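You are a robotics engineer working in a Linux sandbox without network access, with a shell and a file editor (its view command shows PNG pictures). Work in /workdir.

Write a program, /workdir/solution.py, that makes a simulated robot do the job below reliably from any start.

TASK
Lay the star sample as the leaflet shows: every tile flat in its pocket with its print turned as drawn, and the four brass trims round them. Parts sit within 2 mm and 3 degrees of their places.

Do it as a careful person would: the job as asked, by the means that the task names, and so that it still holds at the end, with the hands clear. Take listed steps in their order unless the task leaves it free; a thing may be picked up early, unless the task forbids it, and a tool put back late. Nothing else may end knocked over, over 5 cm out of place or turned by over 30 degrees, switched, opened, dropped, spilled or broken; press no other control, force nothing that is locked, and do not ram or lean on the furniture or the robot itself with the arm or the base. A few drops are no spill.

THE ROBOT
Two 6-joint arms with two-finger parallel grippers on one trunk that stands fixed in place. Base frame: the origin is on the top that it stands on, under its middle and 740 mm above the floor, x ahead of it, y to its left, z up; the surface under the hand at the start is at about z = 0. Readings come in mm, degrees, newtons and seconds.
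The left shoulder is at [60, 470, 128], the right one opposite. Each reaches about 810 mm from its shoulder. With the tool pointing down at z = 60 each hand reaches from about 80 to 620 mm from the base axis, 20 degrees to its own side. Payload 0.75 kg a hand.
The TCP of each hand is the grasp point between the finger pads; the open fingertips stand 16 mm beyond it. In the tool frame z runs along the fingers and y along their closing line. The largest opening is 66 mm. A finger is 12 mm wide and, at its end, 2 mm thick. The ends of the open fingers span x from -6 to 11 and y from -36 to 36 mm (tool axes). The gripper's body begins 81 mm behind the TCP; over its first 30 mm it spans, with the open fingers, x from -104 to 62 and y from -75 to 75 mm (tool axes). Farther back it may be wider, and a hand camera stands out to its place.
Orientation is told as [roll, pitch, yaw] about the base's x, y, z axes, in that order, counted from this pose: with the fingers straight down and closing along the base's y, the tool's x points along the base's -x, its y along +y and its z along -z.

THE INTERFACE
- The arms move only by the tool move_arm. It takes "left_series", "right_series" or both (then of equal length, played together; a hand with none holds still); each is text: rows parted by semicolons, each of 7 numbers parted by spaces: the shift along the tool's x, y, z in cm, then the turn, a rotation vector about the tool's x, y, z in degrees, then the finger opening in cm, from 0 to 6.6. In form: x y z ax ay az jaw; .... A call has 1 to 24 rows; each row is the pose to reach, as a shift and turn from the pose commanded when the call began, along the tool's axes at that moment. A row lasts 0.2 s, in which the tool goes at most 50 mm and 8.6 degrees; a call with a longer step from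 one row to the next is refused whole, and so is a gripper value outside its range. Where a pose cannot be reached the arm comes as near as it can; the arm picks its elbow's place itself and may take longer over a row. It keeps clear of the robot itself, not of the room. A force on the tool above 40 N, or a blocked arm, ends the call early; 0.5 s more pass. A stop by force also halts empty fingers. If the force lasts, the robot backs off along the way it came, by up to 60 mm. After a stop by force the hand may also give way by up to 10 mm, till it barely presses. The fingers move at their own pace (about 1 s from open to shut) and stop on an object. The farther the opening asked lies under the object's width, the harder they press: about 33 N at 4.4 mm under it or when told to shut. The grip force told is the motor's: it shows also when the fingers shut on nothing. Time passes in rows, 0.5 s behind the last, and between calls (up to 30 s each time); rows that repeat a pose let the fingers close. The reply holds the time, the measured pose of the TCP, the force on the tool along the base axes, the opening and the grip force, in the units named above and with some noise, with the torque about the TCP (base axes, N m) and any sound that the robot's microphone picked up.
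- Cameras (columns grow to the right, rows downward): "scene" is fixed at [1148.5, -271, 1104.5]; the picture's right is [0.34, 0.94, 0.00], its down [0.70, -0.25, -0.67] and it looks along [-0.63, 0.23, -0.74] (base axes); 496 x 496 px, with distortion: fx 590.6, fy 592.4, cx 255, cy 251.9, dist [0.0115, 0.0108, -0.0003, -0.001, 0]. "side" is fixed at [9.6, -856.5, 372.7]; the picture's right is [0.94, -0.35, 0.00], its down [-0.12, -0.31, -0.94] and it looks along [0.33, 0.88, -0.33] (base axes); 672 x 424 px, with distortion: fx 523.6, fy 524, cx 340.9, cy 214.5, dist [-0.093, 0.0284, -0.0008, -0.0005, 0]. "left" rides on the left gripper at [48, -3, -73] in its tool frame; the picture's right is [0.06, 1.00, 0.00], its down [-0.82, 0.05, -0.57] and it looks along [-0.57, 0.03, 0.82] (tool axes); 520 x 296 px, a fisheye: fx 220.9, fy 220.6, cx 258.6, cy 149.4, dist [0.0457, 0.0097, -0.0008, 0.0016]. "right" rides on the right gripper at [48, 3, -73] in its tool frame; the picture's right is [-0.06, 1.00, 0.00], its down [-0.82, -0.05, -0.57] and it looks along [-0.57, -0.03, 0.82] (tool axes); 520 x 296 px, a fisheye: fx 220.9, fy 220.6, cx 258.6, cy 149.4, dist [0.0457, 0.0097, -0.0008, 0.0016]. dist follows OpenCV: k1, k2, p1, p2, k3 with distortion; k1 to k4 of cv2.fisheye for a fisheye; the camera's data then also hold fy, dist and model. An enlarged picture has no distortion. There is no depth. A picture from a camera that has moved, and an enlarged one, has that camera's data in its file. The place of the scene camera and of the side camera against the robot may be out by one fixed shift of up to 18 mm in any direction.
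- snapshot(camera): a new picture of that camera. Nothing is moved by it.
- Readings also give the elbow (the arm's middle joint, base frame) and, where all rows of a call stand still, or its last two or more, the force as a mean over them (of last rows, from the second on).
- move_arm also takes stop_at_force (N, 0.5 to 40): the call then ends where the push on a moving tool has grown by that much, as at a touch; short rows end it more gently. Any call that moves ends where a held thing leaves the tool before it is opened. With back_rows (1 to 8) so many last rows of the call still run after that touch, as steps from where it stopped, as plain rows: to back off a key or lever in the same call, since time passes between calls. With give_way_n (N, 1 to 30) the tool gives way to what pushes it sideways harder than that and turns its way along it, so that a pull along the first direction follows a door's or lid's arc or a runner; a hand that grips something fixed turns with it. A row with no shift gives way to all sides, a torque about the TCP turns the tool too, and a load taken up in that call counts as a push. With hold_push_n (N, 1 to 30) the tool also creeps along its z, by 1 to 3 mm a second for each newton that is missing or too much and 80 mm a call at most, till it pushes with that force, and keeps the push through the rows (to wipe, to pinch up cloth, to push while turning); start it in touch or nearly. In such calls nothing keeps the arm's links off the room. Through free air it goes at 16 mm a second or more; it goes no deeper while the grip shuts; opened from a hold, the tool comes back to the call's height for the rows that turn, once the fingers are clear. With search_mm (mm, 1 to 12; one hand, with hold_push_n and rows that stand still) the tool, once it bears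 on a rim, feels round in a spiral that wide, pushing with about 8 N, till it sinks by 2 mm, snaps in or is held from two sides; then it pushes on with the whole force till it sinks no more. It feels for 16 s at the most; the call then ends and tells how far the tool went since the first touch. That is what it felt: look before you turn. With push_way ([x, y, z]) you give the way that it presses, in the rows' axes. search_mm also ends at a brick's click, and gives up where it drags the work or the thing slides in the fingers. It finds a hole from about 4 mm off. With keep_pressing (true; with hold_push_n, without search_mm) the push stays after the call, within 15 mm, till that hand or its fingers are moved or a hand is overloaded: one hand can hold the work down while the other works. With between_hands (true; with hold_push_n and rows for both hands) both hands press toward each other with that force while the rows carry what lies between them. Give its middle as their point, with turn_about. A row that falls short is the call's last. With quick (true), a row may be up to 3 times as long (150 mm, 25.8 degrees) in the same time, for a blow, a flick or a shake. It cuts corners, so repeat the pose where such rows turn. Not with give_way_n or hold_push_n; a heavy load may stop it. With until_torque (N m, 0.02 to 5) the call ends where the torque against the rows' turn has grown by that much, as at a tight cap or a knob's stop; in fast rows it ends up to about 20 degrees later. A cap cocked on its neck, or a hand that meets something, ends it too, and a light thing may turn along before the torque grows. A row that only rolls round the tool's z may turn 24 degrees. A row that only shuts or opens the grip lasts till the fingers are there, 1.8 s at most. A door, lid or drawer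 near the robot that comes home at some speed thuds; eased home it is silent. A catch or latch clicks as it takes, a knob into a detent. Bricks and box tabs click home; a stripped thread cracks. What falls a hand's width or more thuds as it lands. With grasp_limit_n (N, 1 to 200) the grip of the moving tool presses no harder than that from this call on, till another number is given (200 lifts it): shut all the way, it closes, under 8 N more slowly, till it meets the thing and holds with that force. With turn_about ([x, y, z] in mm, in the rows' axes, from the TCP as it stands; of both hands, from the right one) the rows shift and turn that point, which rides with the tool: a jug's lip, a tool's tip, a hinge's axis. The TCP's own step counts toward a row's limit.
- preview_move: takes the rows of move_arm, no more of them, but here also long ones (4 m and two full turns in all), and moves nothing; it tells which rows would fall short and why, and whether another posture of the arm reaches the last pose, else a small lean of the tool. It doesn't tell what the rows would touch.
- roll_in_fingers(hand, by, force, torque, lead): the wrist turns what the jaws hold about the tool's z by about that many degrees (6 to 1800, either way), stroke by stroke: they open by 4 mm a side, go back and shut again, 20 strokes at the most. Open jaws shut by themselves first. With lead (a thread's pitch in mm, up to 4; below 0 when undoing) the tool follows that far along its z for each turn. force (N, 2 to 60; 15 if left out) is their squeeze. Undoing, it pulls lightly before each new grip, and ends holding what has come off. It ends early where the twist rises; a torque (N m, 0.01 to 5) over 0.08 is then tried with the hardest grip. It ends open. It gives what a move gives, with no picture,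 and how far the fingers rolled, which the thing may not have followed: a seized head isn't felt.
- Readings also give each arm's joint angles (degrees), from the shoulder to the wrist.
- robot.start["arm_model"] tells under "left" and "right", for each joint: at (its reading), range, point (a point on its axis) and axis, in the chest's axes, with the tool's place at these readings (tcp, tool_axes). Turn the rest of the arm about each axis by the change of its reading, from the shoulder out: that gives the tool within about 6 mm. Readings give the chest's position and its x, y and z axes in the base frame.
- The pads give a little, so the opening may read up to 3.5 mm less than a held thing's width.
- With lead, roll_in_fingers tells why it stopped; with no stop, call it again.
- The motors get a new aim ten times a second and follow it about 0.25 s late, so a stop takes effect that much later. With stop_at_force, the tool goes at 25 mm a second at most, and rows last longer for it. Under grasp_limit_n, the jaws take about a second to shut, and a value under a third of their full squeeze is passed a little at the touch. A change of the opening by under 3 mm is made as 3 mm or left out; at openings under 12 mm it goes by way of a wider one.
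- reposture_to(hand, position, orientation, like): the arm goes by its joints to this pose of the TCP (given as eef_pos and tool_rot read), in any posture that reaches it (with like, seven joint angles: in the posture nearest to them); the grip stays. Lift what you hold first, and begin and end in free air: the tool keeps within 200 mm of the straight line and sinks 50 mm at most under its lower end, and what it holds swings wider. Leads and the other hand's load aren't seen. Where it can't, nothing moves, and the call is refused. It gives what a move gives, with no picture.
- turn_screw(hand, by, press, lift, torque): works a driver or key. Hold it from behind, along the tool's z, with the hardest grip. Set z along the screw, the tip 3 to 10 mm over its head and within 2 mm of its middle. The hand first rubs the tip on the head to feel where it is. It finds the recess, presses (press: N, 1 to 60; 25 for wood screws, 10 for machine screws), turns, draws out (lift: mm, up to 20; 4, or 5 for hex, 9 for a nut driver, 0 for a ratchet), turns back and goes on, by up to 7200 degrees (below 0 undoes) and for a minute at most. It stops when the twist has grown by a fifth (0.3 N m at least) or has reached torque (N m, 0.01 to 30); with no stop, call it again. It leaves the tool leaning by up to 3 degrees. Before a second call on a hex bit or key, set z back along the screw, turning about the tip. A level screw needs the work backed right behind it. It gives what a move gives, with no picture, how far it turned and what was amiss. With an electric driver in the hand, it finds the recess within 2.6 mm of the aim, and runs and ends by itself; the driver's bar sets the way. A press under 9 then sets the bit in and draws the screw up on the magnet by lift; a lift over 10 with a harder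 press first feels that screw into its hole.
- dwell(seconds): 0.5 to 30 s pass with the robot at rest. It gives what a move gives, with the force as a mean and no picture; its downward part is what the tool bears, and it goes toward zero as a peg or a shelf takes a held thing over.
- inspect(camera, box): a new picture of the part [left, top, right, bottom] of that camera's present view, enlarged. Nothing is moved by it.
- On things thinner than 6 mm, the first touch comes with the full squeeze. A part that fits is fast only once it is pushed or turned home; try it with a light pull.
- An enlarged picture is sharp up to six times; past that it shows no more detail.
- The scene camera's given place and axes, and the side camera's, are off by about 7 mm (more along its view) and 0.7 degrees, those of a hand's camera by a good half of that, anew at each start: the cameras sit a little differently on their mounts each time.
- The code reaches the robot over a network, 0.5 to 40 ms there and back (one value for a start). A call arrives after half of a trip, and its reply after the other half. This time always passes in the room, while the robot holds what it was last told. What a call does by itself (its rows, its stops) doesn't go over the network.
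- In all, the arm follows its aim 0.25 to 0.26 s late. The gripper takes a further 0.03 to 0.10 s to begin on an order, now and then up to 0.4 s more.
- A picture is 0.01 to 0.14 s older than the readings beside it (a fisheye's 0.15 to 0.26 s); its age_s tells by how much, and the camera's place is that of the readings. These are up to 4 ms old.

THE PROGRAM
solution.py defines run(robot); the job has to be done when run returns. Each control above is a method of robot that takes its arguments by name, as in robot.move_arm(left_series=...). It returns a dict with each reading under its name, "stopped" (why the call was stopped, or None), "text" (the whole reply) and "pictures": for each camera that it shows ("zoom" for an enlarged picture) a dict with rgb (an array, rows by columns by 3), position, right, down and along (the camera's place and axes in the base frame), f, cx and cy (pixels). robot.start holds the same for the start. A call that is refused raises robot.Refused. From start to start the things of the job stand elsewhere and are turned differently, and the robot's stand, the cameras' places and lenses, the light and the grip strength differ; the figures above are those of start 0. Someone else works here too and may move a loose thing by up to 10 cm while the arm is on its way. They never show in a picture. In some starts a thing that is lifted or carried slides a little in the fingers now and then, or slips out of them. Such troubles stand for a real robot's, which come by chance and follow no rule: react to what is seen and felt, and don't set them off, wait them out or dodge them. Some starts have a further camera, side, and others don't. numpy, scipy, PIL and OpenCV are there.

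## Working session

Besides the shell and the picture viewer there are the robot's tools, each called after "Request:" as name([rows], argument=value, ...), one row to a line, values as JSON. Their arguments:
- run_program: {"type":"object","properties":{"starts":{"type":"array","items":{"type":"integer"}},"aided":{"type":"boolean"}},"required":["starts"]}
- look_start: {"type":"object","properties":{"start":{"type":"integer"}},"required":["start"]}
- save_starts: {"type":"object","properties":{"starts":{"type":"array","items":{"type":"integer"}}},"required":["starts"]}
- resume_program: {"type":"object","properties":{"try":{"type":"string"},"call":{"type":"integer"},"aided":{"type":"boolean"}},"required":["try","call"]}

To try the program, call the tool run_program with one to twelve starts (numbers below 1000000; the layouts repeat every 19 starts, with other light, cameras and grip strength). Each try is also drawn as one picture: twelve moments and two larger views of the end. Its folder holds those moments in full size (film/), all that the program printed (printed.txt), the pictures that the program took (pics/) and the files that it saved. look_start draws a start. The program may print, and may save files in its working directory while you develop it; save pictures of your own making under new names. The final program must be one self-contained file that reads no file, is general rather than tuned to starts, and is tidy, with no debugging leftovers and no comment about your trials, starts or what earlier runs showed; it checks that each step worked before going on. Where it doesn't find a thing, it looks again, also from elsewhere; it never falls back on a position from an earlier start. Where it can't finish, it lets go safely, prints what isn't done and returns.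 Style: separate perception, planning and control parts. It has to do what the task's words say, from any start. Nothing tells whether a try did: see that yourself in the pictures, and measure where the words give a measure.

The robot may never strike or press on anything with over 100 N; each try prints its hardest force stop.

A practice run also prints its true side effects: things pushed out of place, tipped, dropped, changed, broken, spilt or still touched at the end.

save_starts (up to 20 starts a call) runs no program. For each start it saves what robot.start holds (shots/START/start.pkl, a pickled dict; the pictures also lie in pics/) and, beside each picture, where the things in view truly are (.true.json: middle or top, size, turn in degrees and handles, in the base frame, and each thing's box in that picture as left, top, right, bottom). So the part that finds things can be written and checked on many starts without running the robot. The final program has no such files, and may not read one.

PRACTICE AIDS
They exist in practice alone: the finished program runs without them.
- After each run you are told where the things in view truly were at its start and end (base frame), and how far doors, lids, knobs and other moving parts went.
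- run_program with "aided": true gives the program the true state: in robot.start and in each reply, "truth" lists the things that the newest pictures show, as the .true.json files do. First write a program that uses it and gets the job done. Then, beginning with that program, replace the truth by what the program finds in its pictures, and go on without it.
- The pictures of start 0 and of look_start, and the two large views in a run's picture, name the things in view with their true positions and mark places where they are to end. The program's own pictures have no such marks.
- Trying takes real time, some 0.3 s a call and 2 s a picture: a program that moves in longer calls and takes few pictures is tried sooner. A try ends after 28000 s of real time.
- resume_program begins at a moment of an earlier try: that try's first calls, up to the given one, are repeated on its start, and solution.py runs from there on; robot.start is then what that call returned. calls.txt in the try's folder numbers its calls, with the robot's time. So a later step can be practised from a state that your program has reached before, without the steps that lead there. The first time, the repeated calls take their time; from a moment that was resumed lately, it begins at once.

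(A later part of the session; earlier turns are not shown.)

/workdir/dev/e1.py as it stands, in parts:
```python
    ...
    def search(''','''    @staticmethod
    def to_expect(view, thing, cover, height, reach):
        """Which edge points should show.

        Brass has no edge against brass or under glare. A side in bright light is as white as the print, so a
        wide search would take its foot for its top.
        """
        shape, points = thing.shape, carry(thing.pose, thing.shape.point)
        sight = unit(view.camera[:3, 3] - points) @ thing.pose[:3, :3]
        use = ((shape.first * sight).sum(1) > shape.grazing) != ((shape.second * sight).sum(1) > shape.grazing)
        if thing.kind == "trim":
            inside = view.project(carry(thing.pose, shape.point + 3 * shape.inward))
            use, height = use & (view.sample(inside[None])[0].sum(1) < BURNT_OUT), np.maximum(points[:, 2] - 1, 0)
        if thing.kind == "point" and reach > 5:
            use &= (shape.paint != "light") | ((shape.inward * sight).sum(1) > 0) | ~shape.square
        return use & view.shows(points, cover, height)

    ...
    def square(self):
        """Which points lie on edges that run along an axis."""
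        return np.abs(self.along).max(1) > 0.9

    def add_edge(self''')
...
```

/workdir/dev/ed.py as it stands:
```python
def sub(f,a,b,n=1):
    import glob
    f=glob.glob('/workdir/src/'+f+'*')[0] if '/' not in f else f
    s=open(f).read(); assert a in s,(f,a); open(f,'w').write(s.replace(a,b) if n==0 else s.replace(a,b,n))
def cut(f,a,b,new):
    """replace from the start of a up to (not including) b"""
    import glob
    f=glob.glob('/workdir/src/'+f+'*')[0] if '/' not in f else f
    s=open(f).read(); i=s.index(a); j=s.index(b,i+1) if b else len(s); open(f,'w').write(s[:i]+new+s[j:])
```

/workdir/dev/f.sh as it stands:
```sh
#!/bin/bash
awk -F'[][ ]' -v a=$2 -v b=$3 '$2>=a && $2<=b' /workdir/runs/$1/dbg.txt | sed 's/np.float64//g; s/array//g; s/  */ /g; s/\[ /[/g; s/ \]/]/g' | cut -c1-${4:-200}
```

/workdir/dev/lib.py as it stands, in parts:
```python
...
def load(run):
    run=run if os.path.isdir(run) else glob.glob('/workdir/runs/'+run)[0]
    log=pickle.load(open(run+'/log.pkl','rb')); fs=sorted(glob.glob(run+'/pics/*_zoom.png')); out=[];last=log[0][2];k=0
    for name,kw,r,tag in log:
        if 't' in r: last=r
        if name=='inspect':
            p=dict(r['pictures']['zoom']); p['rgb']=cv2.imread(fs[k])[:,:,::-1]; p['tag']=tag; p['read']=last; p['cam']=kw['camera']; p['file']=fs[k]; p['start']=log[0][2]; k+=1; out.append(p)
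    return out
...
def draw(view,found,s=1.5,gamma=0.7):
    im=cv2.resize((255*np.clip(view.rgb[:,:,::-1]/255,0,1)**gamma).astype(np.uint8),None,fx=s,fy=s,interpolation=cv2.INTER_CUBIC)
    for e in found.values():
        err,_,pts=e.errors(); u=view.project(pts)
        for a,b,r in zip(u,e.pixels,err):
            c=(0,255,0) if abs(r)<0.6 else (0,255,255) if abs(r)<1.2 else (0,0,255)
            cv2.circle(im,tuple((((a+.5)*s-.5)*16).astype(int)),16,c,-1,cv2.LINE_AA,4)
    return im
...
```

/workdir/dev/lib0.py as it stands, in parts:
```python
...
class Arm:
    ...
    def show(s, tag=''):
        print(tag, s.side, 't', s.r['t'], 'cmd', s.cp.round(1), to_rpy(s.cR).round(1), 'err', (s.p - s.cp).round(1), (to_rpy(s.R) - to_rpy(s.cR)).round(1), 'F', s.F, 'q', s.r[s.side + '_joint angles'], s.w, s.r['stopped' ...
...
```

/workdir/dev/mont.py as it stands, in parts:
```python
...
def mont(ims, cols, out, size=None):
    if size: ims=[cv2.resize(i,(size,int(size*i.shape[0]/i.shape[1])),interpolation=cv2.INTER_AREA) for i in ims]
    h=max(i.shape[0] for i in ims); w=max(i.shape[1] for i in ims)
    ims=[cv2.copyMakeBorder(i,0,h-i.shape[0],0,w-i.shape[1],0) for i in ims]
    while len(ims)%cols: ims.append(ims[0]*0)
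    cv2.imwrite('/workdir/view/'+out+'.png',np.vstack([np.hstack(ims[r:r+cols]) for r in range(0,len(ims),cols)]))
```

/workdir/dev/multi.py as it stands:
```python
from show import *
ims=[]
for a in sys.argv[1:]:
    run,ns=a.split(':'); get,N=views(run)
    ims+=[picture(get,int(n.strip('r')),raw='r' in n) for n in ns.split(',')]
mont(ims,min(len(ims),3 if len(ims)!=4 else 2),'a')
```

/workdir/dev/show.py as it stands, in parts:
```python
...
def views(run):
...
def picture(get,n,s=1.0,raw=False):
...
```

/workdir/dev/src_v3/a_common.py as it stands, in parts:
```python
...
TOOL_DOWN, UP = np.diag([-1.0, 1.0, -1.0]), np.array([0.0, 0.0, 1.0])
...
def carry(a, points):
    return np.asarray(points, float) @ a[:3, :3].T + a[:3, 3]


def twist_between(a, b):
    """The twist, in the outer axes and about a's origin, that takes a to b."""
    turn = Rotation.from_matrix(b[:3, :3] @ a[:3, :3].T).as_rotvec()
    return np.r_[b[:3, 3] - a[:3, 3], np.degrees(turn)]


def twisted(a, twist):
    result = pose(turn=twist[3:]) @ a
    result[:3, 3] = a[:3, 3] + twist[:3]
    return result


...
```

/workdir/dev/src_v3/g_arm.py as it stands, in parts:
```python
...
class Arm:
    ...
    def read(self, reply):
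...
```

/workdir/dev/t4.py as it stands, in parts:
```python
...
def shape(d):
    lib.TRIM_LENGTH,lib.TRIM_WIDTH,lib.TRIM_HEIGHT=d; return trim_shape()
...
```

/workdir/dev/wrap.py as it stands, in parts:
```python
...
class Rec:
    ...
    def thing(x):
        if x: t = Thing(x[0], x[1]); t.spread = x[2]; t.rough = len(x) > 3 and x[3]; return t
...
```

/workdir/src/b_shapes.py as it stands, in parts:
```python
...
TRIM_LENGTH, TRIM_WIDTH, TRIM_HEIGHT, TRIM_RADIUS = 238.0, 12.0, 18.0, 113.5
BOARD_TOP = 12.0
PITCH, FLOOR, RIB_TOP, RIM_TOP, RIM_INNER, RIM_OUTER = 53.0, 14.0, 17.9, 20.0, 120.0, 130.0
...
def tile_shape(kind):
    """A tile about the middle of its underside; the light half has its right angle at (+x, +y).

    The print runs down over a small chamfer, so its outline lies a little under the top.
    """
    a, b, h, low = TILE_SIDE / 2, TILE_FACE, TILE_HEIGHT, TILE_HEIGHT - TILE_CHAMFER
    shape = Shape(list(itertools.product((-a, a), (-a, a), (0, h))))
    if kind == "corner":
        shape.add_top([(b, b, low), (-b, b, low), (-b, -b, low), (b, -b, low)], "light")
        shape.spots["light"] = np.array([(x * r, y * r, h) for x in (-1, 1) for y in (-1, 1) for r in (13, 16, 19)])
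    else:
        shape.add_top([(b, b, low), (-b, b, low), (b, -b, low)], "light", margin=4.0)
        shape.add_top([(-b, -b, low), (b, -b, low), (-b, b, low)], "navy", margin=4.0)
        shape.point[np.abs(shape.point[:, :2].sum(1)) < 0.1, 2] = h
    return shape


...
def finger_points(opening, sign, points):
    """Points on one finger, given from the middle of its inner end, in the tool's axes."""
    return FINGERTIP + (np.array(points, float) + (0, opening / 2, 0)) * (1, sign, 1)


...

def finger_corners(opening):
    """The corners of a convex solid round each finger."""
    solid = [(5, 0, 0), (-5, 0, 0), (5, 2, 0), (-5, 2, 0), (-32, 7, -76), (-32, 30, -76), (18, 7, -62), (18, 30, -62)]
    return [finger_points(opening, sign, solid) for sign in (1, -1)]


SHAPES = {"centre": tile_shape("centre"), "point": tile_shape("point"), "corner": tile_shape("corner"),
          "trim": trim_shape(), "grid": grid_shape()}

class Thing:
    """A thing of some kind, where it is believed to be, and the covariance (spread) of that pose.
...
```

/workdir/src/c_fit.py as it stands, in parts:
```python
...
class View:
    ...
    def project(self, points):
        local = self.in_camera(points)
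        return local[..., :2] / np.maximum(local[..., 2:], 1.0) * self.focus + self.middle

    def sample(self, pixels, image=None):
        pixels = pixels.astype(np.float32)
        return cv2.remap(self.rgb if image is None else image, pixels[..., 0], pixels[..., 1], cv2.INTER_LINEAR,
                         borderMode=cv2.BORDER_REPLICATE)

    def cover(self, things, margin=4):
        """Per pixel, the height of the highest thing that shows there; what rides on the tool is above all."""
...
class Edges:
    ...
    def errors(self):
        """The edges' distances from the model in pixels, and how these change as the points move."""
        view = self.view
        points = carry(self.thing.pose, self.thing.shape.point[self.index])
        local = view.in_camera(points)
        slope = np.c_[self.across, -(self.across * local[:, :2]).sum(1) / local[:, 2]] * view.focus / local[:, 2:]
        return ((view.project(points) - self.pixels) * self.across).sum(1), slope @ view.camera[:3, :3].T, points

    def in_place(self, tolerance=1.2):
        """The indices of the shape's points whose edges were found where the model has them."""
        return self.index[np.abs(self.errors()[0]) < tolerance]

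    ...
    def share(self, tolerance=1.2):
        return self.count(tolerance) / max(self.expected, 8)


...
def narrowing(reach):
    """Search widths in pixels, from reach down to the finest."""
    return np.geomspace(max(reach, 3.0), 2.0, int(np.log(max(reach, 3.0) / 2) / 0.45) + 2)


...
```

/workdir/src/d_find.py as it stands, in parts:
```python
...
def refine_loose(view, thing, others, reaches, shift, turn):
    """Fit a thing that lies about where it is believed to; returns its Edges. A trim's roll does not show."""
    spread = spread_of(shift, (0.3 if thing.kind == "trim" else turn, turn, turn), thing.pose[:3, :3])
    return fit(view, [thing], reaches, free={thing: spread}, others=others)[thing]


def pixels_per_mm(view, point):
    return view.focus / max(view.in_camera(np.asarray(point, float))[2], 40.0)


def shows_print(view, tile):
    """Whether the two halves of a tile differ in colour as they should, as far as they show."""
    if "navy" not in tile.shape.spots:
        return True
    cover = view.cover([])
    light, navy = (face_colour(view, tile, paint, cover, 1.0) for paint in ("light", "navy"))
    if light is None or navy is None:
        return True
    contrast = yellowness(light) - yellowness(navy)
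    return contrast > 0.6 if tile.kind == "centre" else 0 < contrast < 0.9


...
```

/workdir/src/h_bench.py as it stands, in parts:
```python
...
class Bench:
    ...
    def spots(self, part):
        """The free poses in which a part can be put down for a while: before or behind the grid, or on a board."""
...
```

View /workdir/view/a.png

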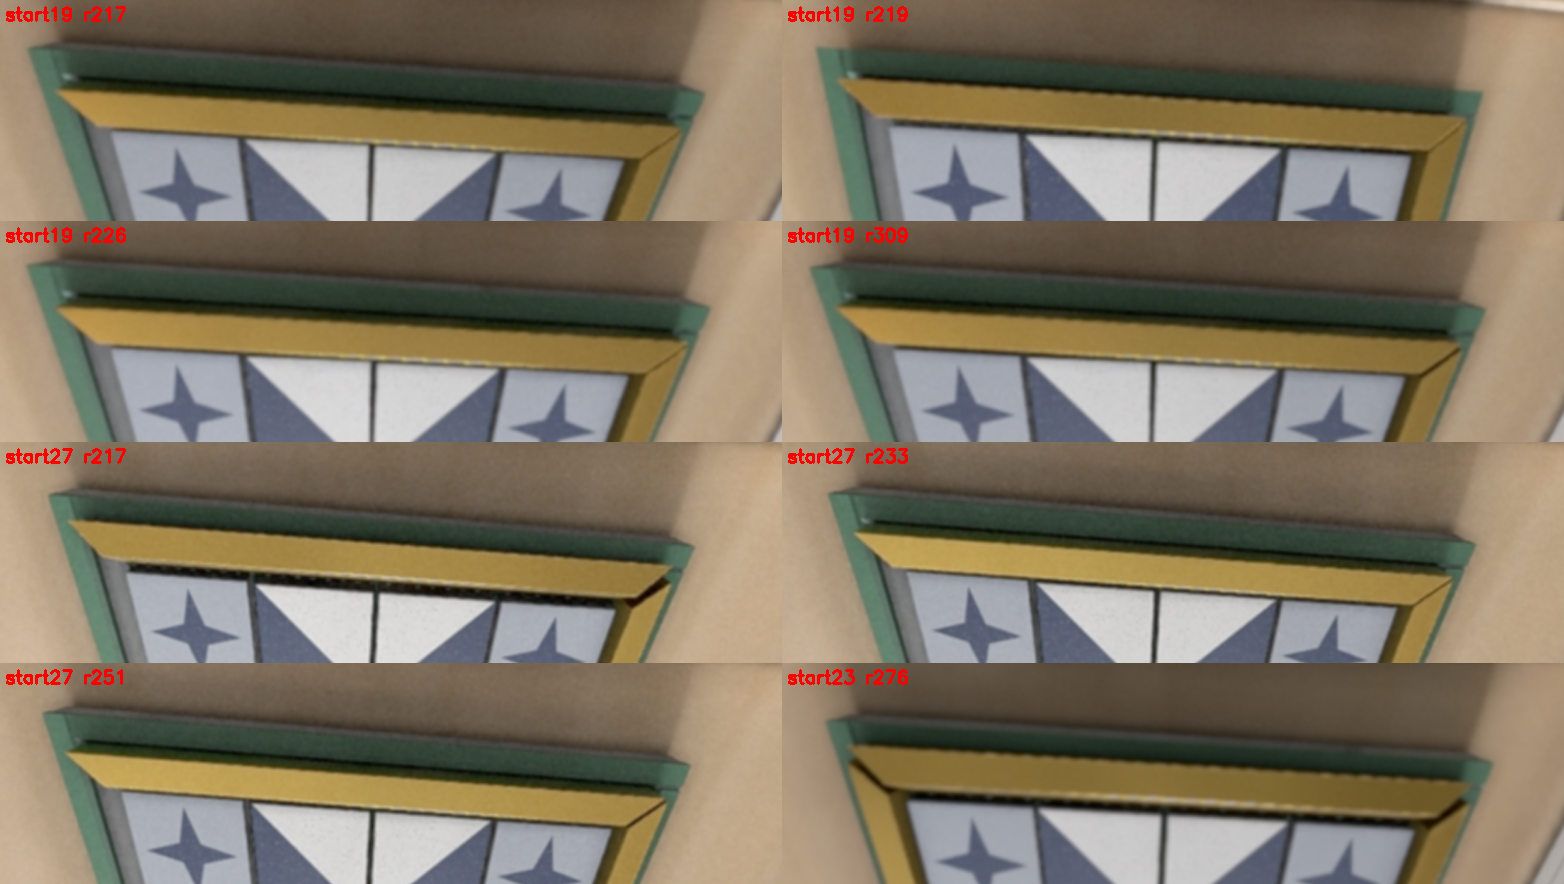

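```bash
cd /workdir/dev; ./f.sh 025_start20 646 656 200; ./f.sh 025_start32 418 430 200; ./f.sh 025_start19 1000 1016 200; ./f.sh 025_start27 583 588 200; ./f.sh 025_start21 476 497 120
```

```text
[646 p273 t874] miss [0.02 0.23 -13.71 0.03 0.06 0.26] held 0.99 seen [-0.05 0.41 0.09 0.06 -0.08 0.1] -> [0.01 0.33 -0.04 -0.] grid 0.75 [-0.05 0.02 0.25 -0.03]
[648 p274 t876] miss [-0.7 0.37 -0.39 -1.03 -0.44 -0.08] held 0.99 seen [-0.01 0.41 0.09 0.07 -0.06 0.11] -> [0.02 0.33 -0.03 0.01] grid 0.61 [0.65 -0.79 0. 0.01]
[649 p275 t876] miss [-0.32 -3.7 -2.69 -1.04 -0.46 -0.06] held 0.99 seen [0.03 0.41 0.09 0.07 -0.06 0.11] -> [0.02 0.33 -0.03 0.02] grid 0.61 [-0.46 0.61 -0.19 -0.02]
[651 p276 t878] miss [-0.07 0.15 0.33 -0.49 -0.17 -0.05] held 0.99 seen [-0.02 0.41 0.15 0.07 -0.07 0.11] -> [0.02 0.33 -0.02 0.01] grid 0.50 [0.04 -0.04 0.09 0.02]
[652 p277 t878] miss [-0.06 -0.27 -4.34 -0.48 -0.16 -0.05] held 0.99 seen [-0.02 0.41 0.16 0.07 -0.09 0.1] -> [0.01 0.33 -0.02 0.01] grid 0.52 [-0.01 0.02 -0.01 0.]
[654 p278 t879] grid 0.49 [0.37 -0.2 -0.06 0.03]
[654 p278 t879] MISHAP the grid is not where it was
[419 p169 t589] above part 0.73 seen [1.99 -0.43 -3.76 0.26 0.31 0.59] -> [1.99 -0.51 -3.66] z 12.3 tilt 0.0
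[421 p170 t591] miss [-0.9 0.12 -12.61 -0.07 -0.06 0.03] part 0.70 seen [0.26 -1.61 -0.38 0.55 0.17 0.07] -> [0.26 -1.52 -0.59] z 11.7 tilt 0.1
[423 p171 t593] miss [-0.76 0.56 -2.05 -0.5 -0.84 -0.41] part 0.66 seen [-0.61 -1.34 0.16 0.22 0.35 0.16] -> [-0.53 -1.15 -0.08] z 11.6 tilt 0.1
[425 p172 t594] miss [-0.21 -0.7 0.65 -0.4 -0.8 -0.21] part 0.66 seen [0.54 -0.19 0.27 0.28 0.16 0.07] -> [0.49 -0.21 0.14] z 11.7 tilt 0.1
[426 p172 t595] gripped 49.2 [4.82 -0. 23.08] [0.26 0.5 0.35 0.4 0.37 0.6] [-1.1 -0.5 0.1]
[428 p173 t598] held 0.47218815784875606
[428 p173 t598] MISHAP the part cannot be made out in the fingers
[1002 p428 t1353] overview 0.98 0.96 0.99 1.00 1.00 0.96 1.00 1.00 0.96 0.95 1.00 1.00 0.93 0.93 0.70 0.67 1.00 1.00 0.00 1.00
[1005 p429 t1364] overview 0.93 0.00 1.00
[1010 p430 t1380] overview 0.63
[1010 p430 t1380] DOUBT the corner tile of step 5 at (79, -80) mm from the grid's middle
[1013 p431 t1391] misfit [0.16 0.23] [0.11 0.18 0.06 -0. -0.01 0.08] grid 0.86 [-0.02 0.06 0.09 0.02]
[583 p251 t796] misfit [0.58 0.94] [0.19 -0.12 -0.15 -0. -0.39 0.51] grid 0.99 [0.02 -0.03 -0.03 -0.01]
[583 p251 t796] right the trim of step 6 at (-114, 0) mm from the grid's middle from [336.58 -332.7 11.35] yaw 0 lean 0 gap 7.0 shift 0 slot yaw 91
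[587 p252 t810] lost part 0.00 [0. 0. 0. 0. 0. 0.]
[587 p252 t810] MISHAP a trim part is not where it was
[477 p202 t668] miss [0.01 0.13 -1.96 -0.44 -0.49 0.33] held 0.98 seen [0.32 -0.13 -0.19 -0.02 0.31 -0.02] -> [0.02 -0.1
[479 p203 t670] miss [0.13 1.42 -0.46 -0.35 -0.52 0.12] held 0.98 seen [0.34 -0.12 -0.18 -0.02 0.28 -0.01] -> [0.02 -0.0
[481 p204 t671] miss [-1.03 -0.37 -0.45 -0.79 -0.45 0.25] held 0.98 seen [0.26 -0.09 -0.16 -0.02 0.27 0.01] -> [0.02 -0.
[483 p205 t673] miss [-0.78 1.57 0.5 0.12 -0.18 0.23] held 0.98 seen [0.39 -0.1 -0.11 -0.02 0.38 -0.] -> [0.03 -0.09 0.0
[485 p206 t674] miss [-2.56 0.03 0.28 -0.2 -0.24 0.26] held 0.97 seen [0.53 -0.07 0.09 -0.04 0.59 0.18] -> [0.05 -0.11 0
[487 p207 t676] miss [0.32 -1.09 2.1 0.35 0.04 0.04] held 0.95 seen [0.49 -0.04 0.04 -0.06 0.66 0.39] -> [0.05 -0.06 0. 
[489 p208 t677] miss [0.06 0.04 -1.3 0.98 -0.1 -0.07] held 0.98 seen [0.48 -0.08 0.12 -0.08 0.68 0.42] -> [0.06 -0.12 0.
[490 p209 t677] miss [-0.13 0.39 -6.66 0.93 -0.19 0.01] held 0.98 seen [0.34 -0.06 0.14 -0.09 0.67 0.47] -> [0.06 -0.11 
[492 p210 t678] miss [0.16 0.81 -3.5 1.11 0.24 -0.31] held 0.92 seen [0.23 -0.06 -0.54 -0.09 0.39 0.4] -> [0.03 -0.02 -0
[494 p211 t679] miss [-1.08 -0.52 1.09 1.16 0.09 0.36] held 0.98 seen [0.53 -0.09 -0.37 -0.09 0.43 0.57] -> [0.05 -0.08 
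```

```bash
cd /workdir/dev; python3 multi.py 025_start20:278,r278 025_start32:171,r171,173 025_start19:428
```

```text
(no output)
```

View /workdir/view/a.png

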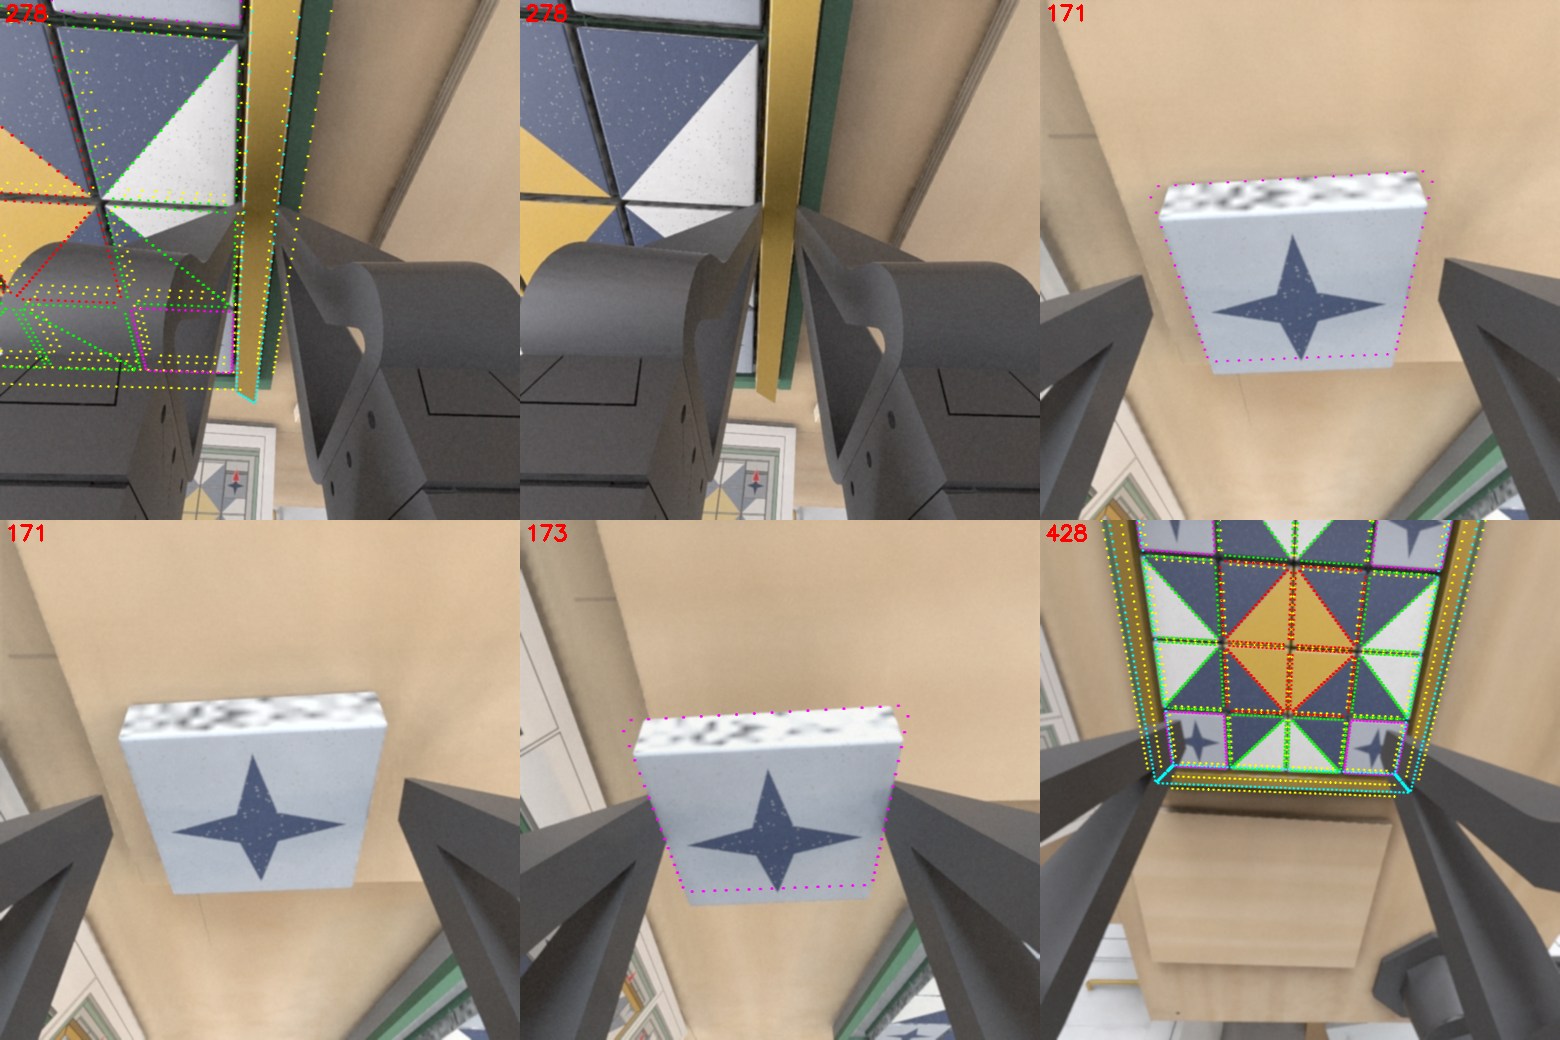

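```bash
cd /workdir/dev; cat > t14.py <<'EOF'
from show import *
acc=[]
for run in ('025_start19','025_start21','025_start27','025_start20'):
    get,N=views(run); F=pickle.load(open(glob.glob('/workdir/runs/'+run)[0]+'/fits.pkl','rb'))
    for x in F:
        if len(x['things'])==1 and x['things'][0][0]=='corner' and x['opening']<52 and x['things'][0][2]/x['things'][0][3]>0.9:
            v,f=get(x['n']); v.tool=x['tool']; P=x['things'][0][1]; t=np.arange(-28,28.01,0.1)
            pts=carry(P,np.stack(np.meshgrid(t,t,[12.0],indexing='ij'),-1)[:,:,0]); im=v.sample(v.project(pts))
            acc.append(im/np.median(im[100:150,100:150],axis=(0,1)))
print(len(acc)); m=np.mean(acc,0); g=m[...,0]; print('star/ground',m[275:285,275:285].mean((0,1)))
mid=(1+g[275:285,275:285].mean())/2
for d in (6,8,10,12,14,16):
    w=[]
    for s in (1,-1):
        for G in (g,g.T):
            row=G[280+s*d*10,200:361]; ins=np.where(row<mid)[0]; w.append((round((ins[0]-80.5)/10,2),round((ins[-1]-79.5)/10,2)) if len(ins) else None)
    print(d,w)
get,N=views('025_start20'); v,f=get(278); im=picture(get,278,raw=True)
def car(o): return [finger_points(o,s,[(x,y,z) for x,z in ((-32,-76),(-15,-56),(18,-62)) for y in (20,110)]) for s in (1,-1)]
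ims=[np.clip(m[20:540,20:540,::-1]*200,0,255).astype(np.uint8)]
for n in (278,263+9,100):
    v,f=get(n); im=picture(get,n,raw=True)
    for col,r in (((0,0,255),finger_corners(v.opening)),((0,255,0),car(v.opening))):
        v.riders=r; c=(v.cover([],0)>0).astype(np.uint8); cv2.drawContours(im,cv2.findContours(c,cv2.RETR_LIST,cv2.CHAIN_APPROX_NONE)[0],-1,col,1)
    ims.append(im)
mont(ims,4,'a')
EOF
python3 t14.py
```

```text
73
star/ground [0.39 0.41 0.49]
6 [(np.float64(-4.15), np.float64(4.35)), (np.float64(-4.45), np.float64(4.25)), (np.float64(-4.35), np.float64(4.35)), (np.float64(-4.25), np.float64(4.15))]
8 [(np.float64(-3.55), np.float64(3.75)), (np.float64(-3.85), np.float64(3.65)), (np.float64(-3.75), np.float64(3.75)), (np.float64(-3.65), np.float64(3.65))]
10 [(np.float64(-2.95), np.float64(3.15)), (np.float64(-3.25), np.float64(3.05)), (np.float64(-3.15), np.float64(3.15)), (np.float64(-3.05), np.float64(3.05))]
12 [(np.float64(-2.35), np.float64(2.55)), (np.float64(-2.65), np.float64(2.55)), (np.float64(-2.55), np.float64(2.65)), (np.float64(-2.45), np.float64(2.45))]
14 [(np.float64(-1.75), np.float64(1.85)), (np.float64(-2.05), np.float64(1.95)), (np.float64(-1.95), np.float64(1.95)), (np.float64(-1.85), np.float64(1.85))]
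16 [(np.float64(-1.15), np.float64(1.35)), (np.float64(-1.55), np.float64(1.35)), (np.float64(-1.45), np.float64(1.45)), (np.float64(-1.25), np.float64(1.35))]
```

View /workdir/view/a.png

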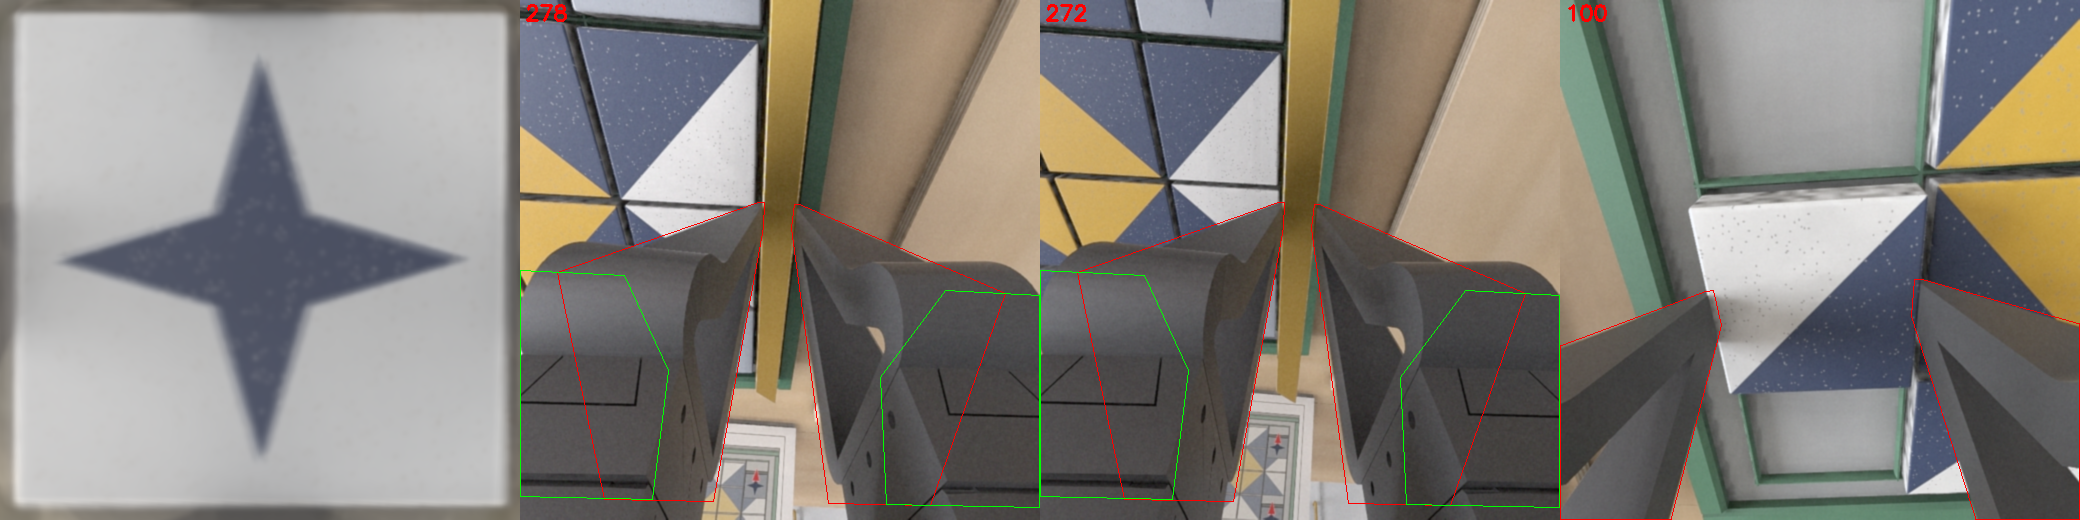

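```bash
cd /workdir/dev; cp -r ../src src_v4; cat > /tmp/e.py <<'EOF'
import sys; sys.path.insert(0,'/workdir/dev')
from ed import *
sub('b_','return np.abs(self.along).max(1) > 0.9','return np.abs(self.along).max(1) > 0.99')
sub('b_','''        shape.spots["light"] = np.array([(x * r, y * r, h) for x in (-1, 1) for y in (-1, 1) for r in (13, 16, 19)])
''','''        for x, y in itertools.product((-1, 1), (-1, 1)):
            for tip in ((x * STAR_TIP, 0, h), (0, y * STAR_TIP, h)):
                shape.add_edge((x * STAR_WAIST, y * STAR_WAIST, h), tip, h * UP, "navy", UP, margin=4.0)
        for paint, sizes in (("light", (13, 16, 19)), ("navy", (1, 2))):
            shape.spots[paint] = np.array([(x * r, y * r, h) for x in (-1, 1) for y in (-1, 1) for r in sizes])
''')
sub('b_','BOARD_TOP = 12.0','STAR_TIP, STAR_WAIST, BOARD_TOP = 20.45, 4.67, 12.0')
cut('b_','def finger_corners','SHAPES =','''def finger_corners(opening):
    """The corners of convex solids round each finger and round its carriage."""
    finger = [(5, 0, 0), (-5, 0, 0), (5, 2, 0), (-5, 2, 0), (-32, 7, -76), (-32, 30, -76), (18, 7, -62), (18, 30, -62)]
    carriage = [(x, y, z) for x, z in ((-32, -76), (18, -56)) for y in (22, 75)]
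    return [finger_points(opening, sign, solid) for sign in (1, -1) for solid in (finger, carriage)]


''')
sub('c_','if thing.kind == "point" and reach > 5:','if thing.kind in ("point", "corner") and reach > 5:')
sub('d_','''    """Whether the two halves of a tile differ in colour as they should, as far as they show."""
    if "navy" not in tile.shape.spots:
        return True
''','''    """Whether the two colours of a tile's print differ as they should, as far as they show."""
    if tile.kind == "trim":
        return True
''')
EOF
python3 /tmp/e.py; cat > t15.py <<'EOF'
# perturbed refits of corner tiles: new model against old
from show import *
import importlib
rng=np.random.default_rng(0)
old={}; 
for f in sorted(glob.glob('/workdir/dev/src_v4/[a-d]_*.py')): exec(open(f).read(),old)
res={'old':[],'new':[]}
for run in sys.argv[1:]:
    get,N=views(run); F=pickle.load(open(glob.glob('/workdir/runs/'+run)[0]+'/fits.pkl','rb'))
    for x in [x for x in F if len(x['things'])==1 and x['things'][0][0]=='corner' and x['n']>12][::3]:
        v,f=get(x['n']); v.tool=x['tool']; P=x['things'][0][1]; sc=pixels_per_mm(v,P[:3,3])
        ref=Thing('corner',P); e=refine_loose(v,ref,[],narrowing(3*sc),3.0,4.0)
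        for k in range(2):
            Q=twisted(P,rng.normal(size=6)*(2.5,2.5,2,0.5,0.5,2))
            a=Thing('corner',Q); ea=refine_loose(v,a,[],narrowing(7*sc),7.0,4.0)
            b=old['Thing']('corner',Q); eb=old['refine_loose'](v,b,[],narrowing(7*sc),7.0,4.0)
            res['new'].append((*twist_between(ref.pose,a.pose),ea.share(1.8),shows_print(v,a))); res['old'].append((*twist_between(ref.pose,b.pose),eb.share(1.8),1))
            if np.abs(res['new'][-1][:3]).max()>2 or ea.share(1.8)<0.7 or not res['new'][-1][-1]: print(run,x['n'],np.array(res['new'][-1]),'ref %.2f'%e.share(1.8))
for k,r in res.items():
    r=np.array(r); ok=np.abs(r[:,:3]).max(1)<2; print(k,len(r),'bad',(~ok).sum(),'mean',r[ok].mean(0),'sd',r[ok].std(0),'min share',np.sort(r[ok,6])[:5])
EOF
python3 t15.py 025_start32 025_start19 025_start20 025_start23 024_start9 024_start11 024_start6
```

```text
025_start19 141 [-0.   -0.03  0.07 -0.23  0.03  0.03  0.62  1.  ] ref 0.61
025_start19 141 [ 0.    0.05 -0.09  0.35 -0.02  0.01  0.65  1.  ] ref 0.61
025_start20 193 [ 2.35  2.61  1.23 -0.09  0.97 -0.75  0.17  1.  ] ref 0.21
025_start20 193 [ 2.42  1.2   1.66 -0.71 -0.42  3.06  0.19  1.  ] ref 0.21
024_start9 169 [ 0.03  0.02 -0.07  0.23 -0.11  0.04  0.63  1.  ] ref 0.62
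old 194 bad 9 mean [ 0.03 -0.03  0.05  0.45  0.15 -0.05  0.97  1.  ] sd [0.16 0.31 0.26 0.83 0.52 0.17 0.06 0.  ] min share [0.71 0.74 0.74 0.74 0.75]
new 194 bad 2 mean [ 0.01  0.02 -0.03  0.05 -0.03  0.01  0.9   1.  ] sd [0.11 0.17 0.18 0.37 0.29 0.08 0.1  0.  ] min share [0.62 0.63 0.65 0.71 0.71]
```

```bash
cd /workdir/dev; cat > t16.py <<'EOF'
from show import *
ims=[]
for run,n in (('025_start19',141),('024_start9',169),('025_start32',171)):
    get,N=views(run); v,f=get(n); x=[x for x in f if x['things'][0][0]=='corner'][-1]; v.tool=x['tool']; P=x['things'][0][1]; sc=pixels_per_mm(v,P[:3,3])
    ref=Thing('corner',P); e=refine_loose(v,ref,[],narrowing(7*sc),7.0,4.0)
    sh=ref.shape; ok=e.in_place(1.8); print(sc,e.share(1.8),[(sh.paint[sh.edge==k][0],(sh.edge==k).sum(),(sh.edge[e.index]==k).sum(),(sh.edge[ok]==k).sum()) for k in np.unique(sh.edge)])
    ims.append(draw(v,{ref:e},1.0))
mont(ims,3,'a')
EOF
python3 t16.py | sed 's/np.int64//g; s/np.str_//g; s/[()]//g'
```

```text
4.181756793568624 0.6130062841622032 ['light', 16, 12, 0, 'light', 16, 11, 11, 'light', 16, 15, 4, 'light', 16, 10, 10, 'navy', 3, 3, 3, 'navy', 3, 3, 3, 'navy', 3, 3, 3, 'navy', 3, 3, 3, 'navy', 3, 3, 3, 'navy', 3, 3, 3, 'navy', 3, 3, 3, 'navy', 3, 3, 3]
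3.7786796454038507 0.6181102290778941 ['light', 16, 12, 4, 'light', 16, 10, 10, 'light', 16, 6, 1, 'light', 16, 9, 9, 'navy', 3, 3, 3, 'navy', 3, 3, 3, 'navy', 3, 3, 3, 'navy', 3, 3, 3, 'navy', 3, 3, 3, 'navy', 3, 3, 3, 'navy', 3, 3, 3, 'navy', 3, 3, 3]
4.22279305792926 0.7468707603619944 ['light', 16, 16, 16, 'light', 16, 16, 16, 'light', 16, 0, 0, 'light', 16, 16, 16, 'navy', 3, 3, 3, 'navy', 3, 3, 3, 'navy', 3, 3, 3, 'navy', 3, 3, 3, 'navy', 3, 3, 3, 'navy', 3, 3, 3, 'navy', 3, 3, 3, 'navy', 3, 3, 3]
```

View /workdir/view/a.png

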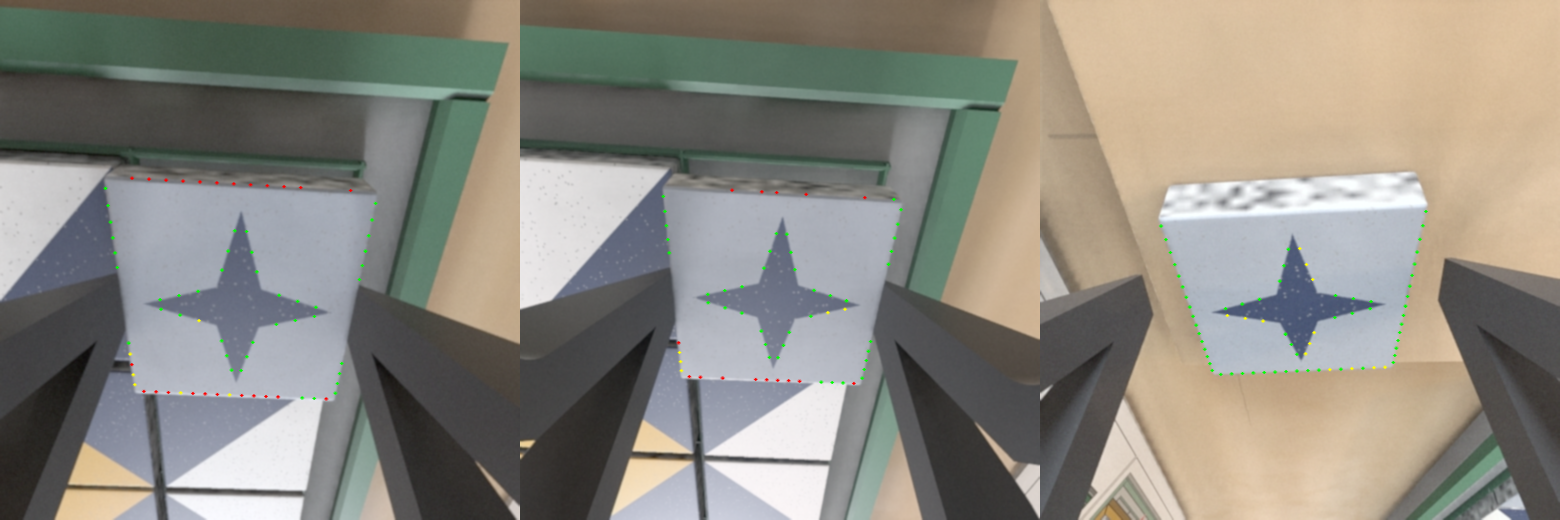

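```bash
cd /workdir/dev; cat > t17.py <<'EOF'
from show import *
items=[]
for run in ('025_start32','025_start19','025_start20','025_start23','024_start9','024_start11','024_start6'):
    get,N=views(run); F=pickle.load(open(glob.glob('/workdir/runs/'+run)[0]+'/fits.pkl','rb'))
    for x in [x for x in F if len(x['things'])==1 and x['things'][0][0]=='corner' and x['n']>12 and x['things'][0][2]>0.85*x['things'][0][3]][::5]:
        v,f=get(x['n']); v.tool=x['tool']; items.append((v,x['things'][0][1]))
print(len(items))
sh=SHAPES['corner']; star=sh.paint=='navy'
for z in (10.5,11,11.3,11.6,12,12.5):
    sh.point[star,2]=z; R=[]
    for v,P in items:
        t=Thing('corner',P); e=refine_loose(v,t,[],narrowing(12),3.0,2.0); err=e.errors()[0]; s=star[e.index]
        R.append((e.share(1.8),e.share(1.0),np.sqrt(np.mean(np.minimum(err**2,9))),err[s].mean(),np.linalg.norm(twist_between(P,t.pose)[:3])))
    print(z,np.mean(R,0),np.min(R,0)[0])
EOF
python3 t17.py
```

```text
50
10.5 [0.9  0.83 0.67 0.01 0.39] 0.5503771651893019
11 [ 0.93  0.88  0.58 -0.08  0.29] 0.6694727251115731
11.3 [ 0.92  0.83  0.66 -0.17  0.28] 0.7184837224314934
11.6 [ 0.91  0.86  0.69 -0.27  0.26] 0.6865079705519465
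12 [ 0.92  0.84  0.63 -0.36  0.32] 0.6752954924326497
12.5 [ 0.87  0.76  0.79 -0.42  0.48] 0.5526730992542128
```

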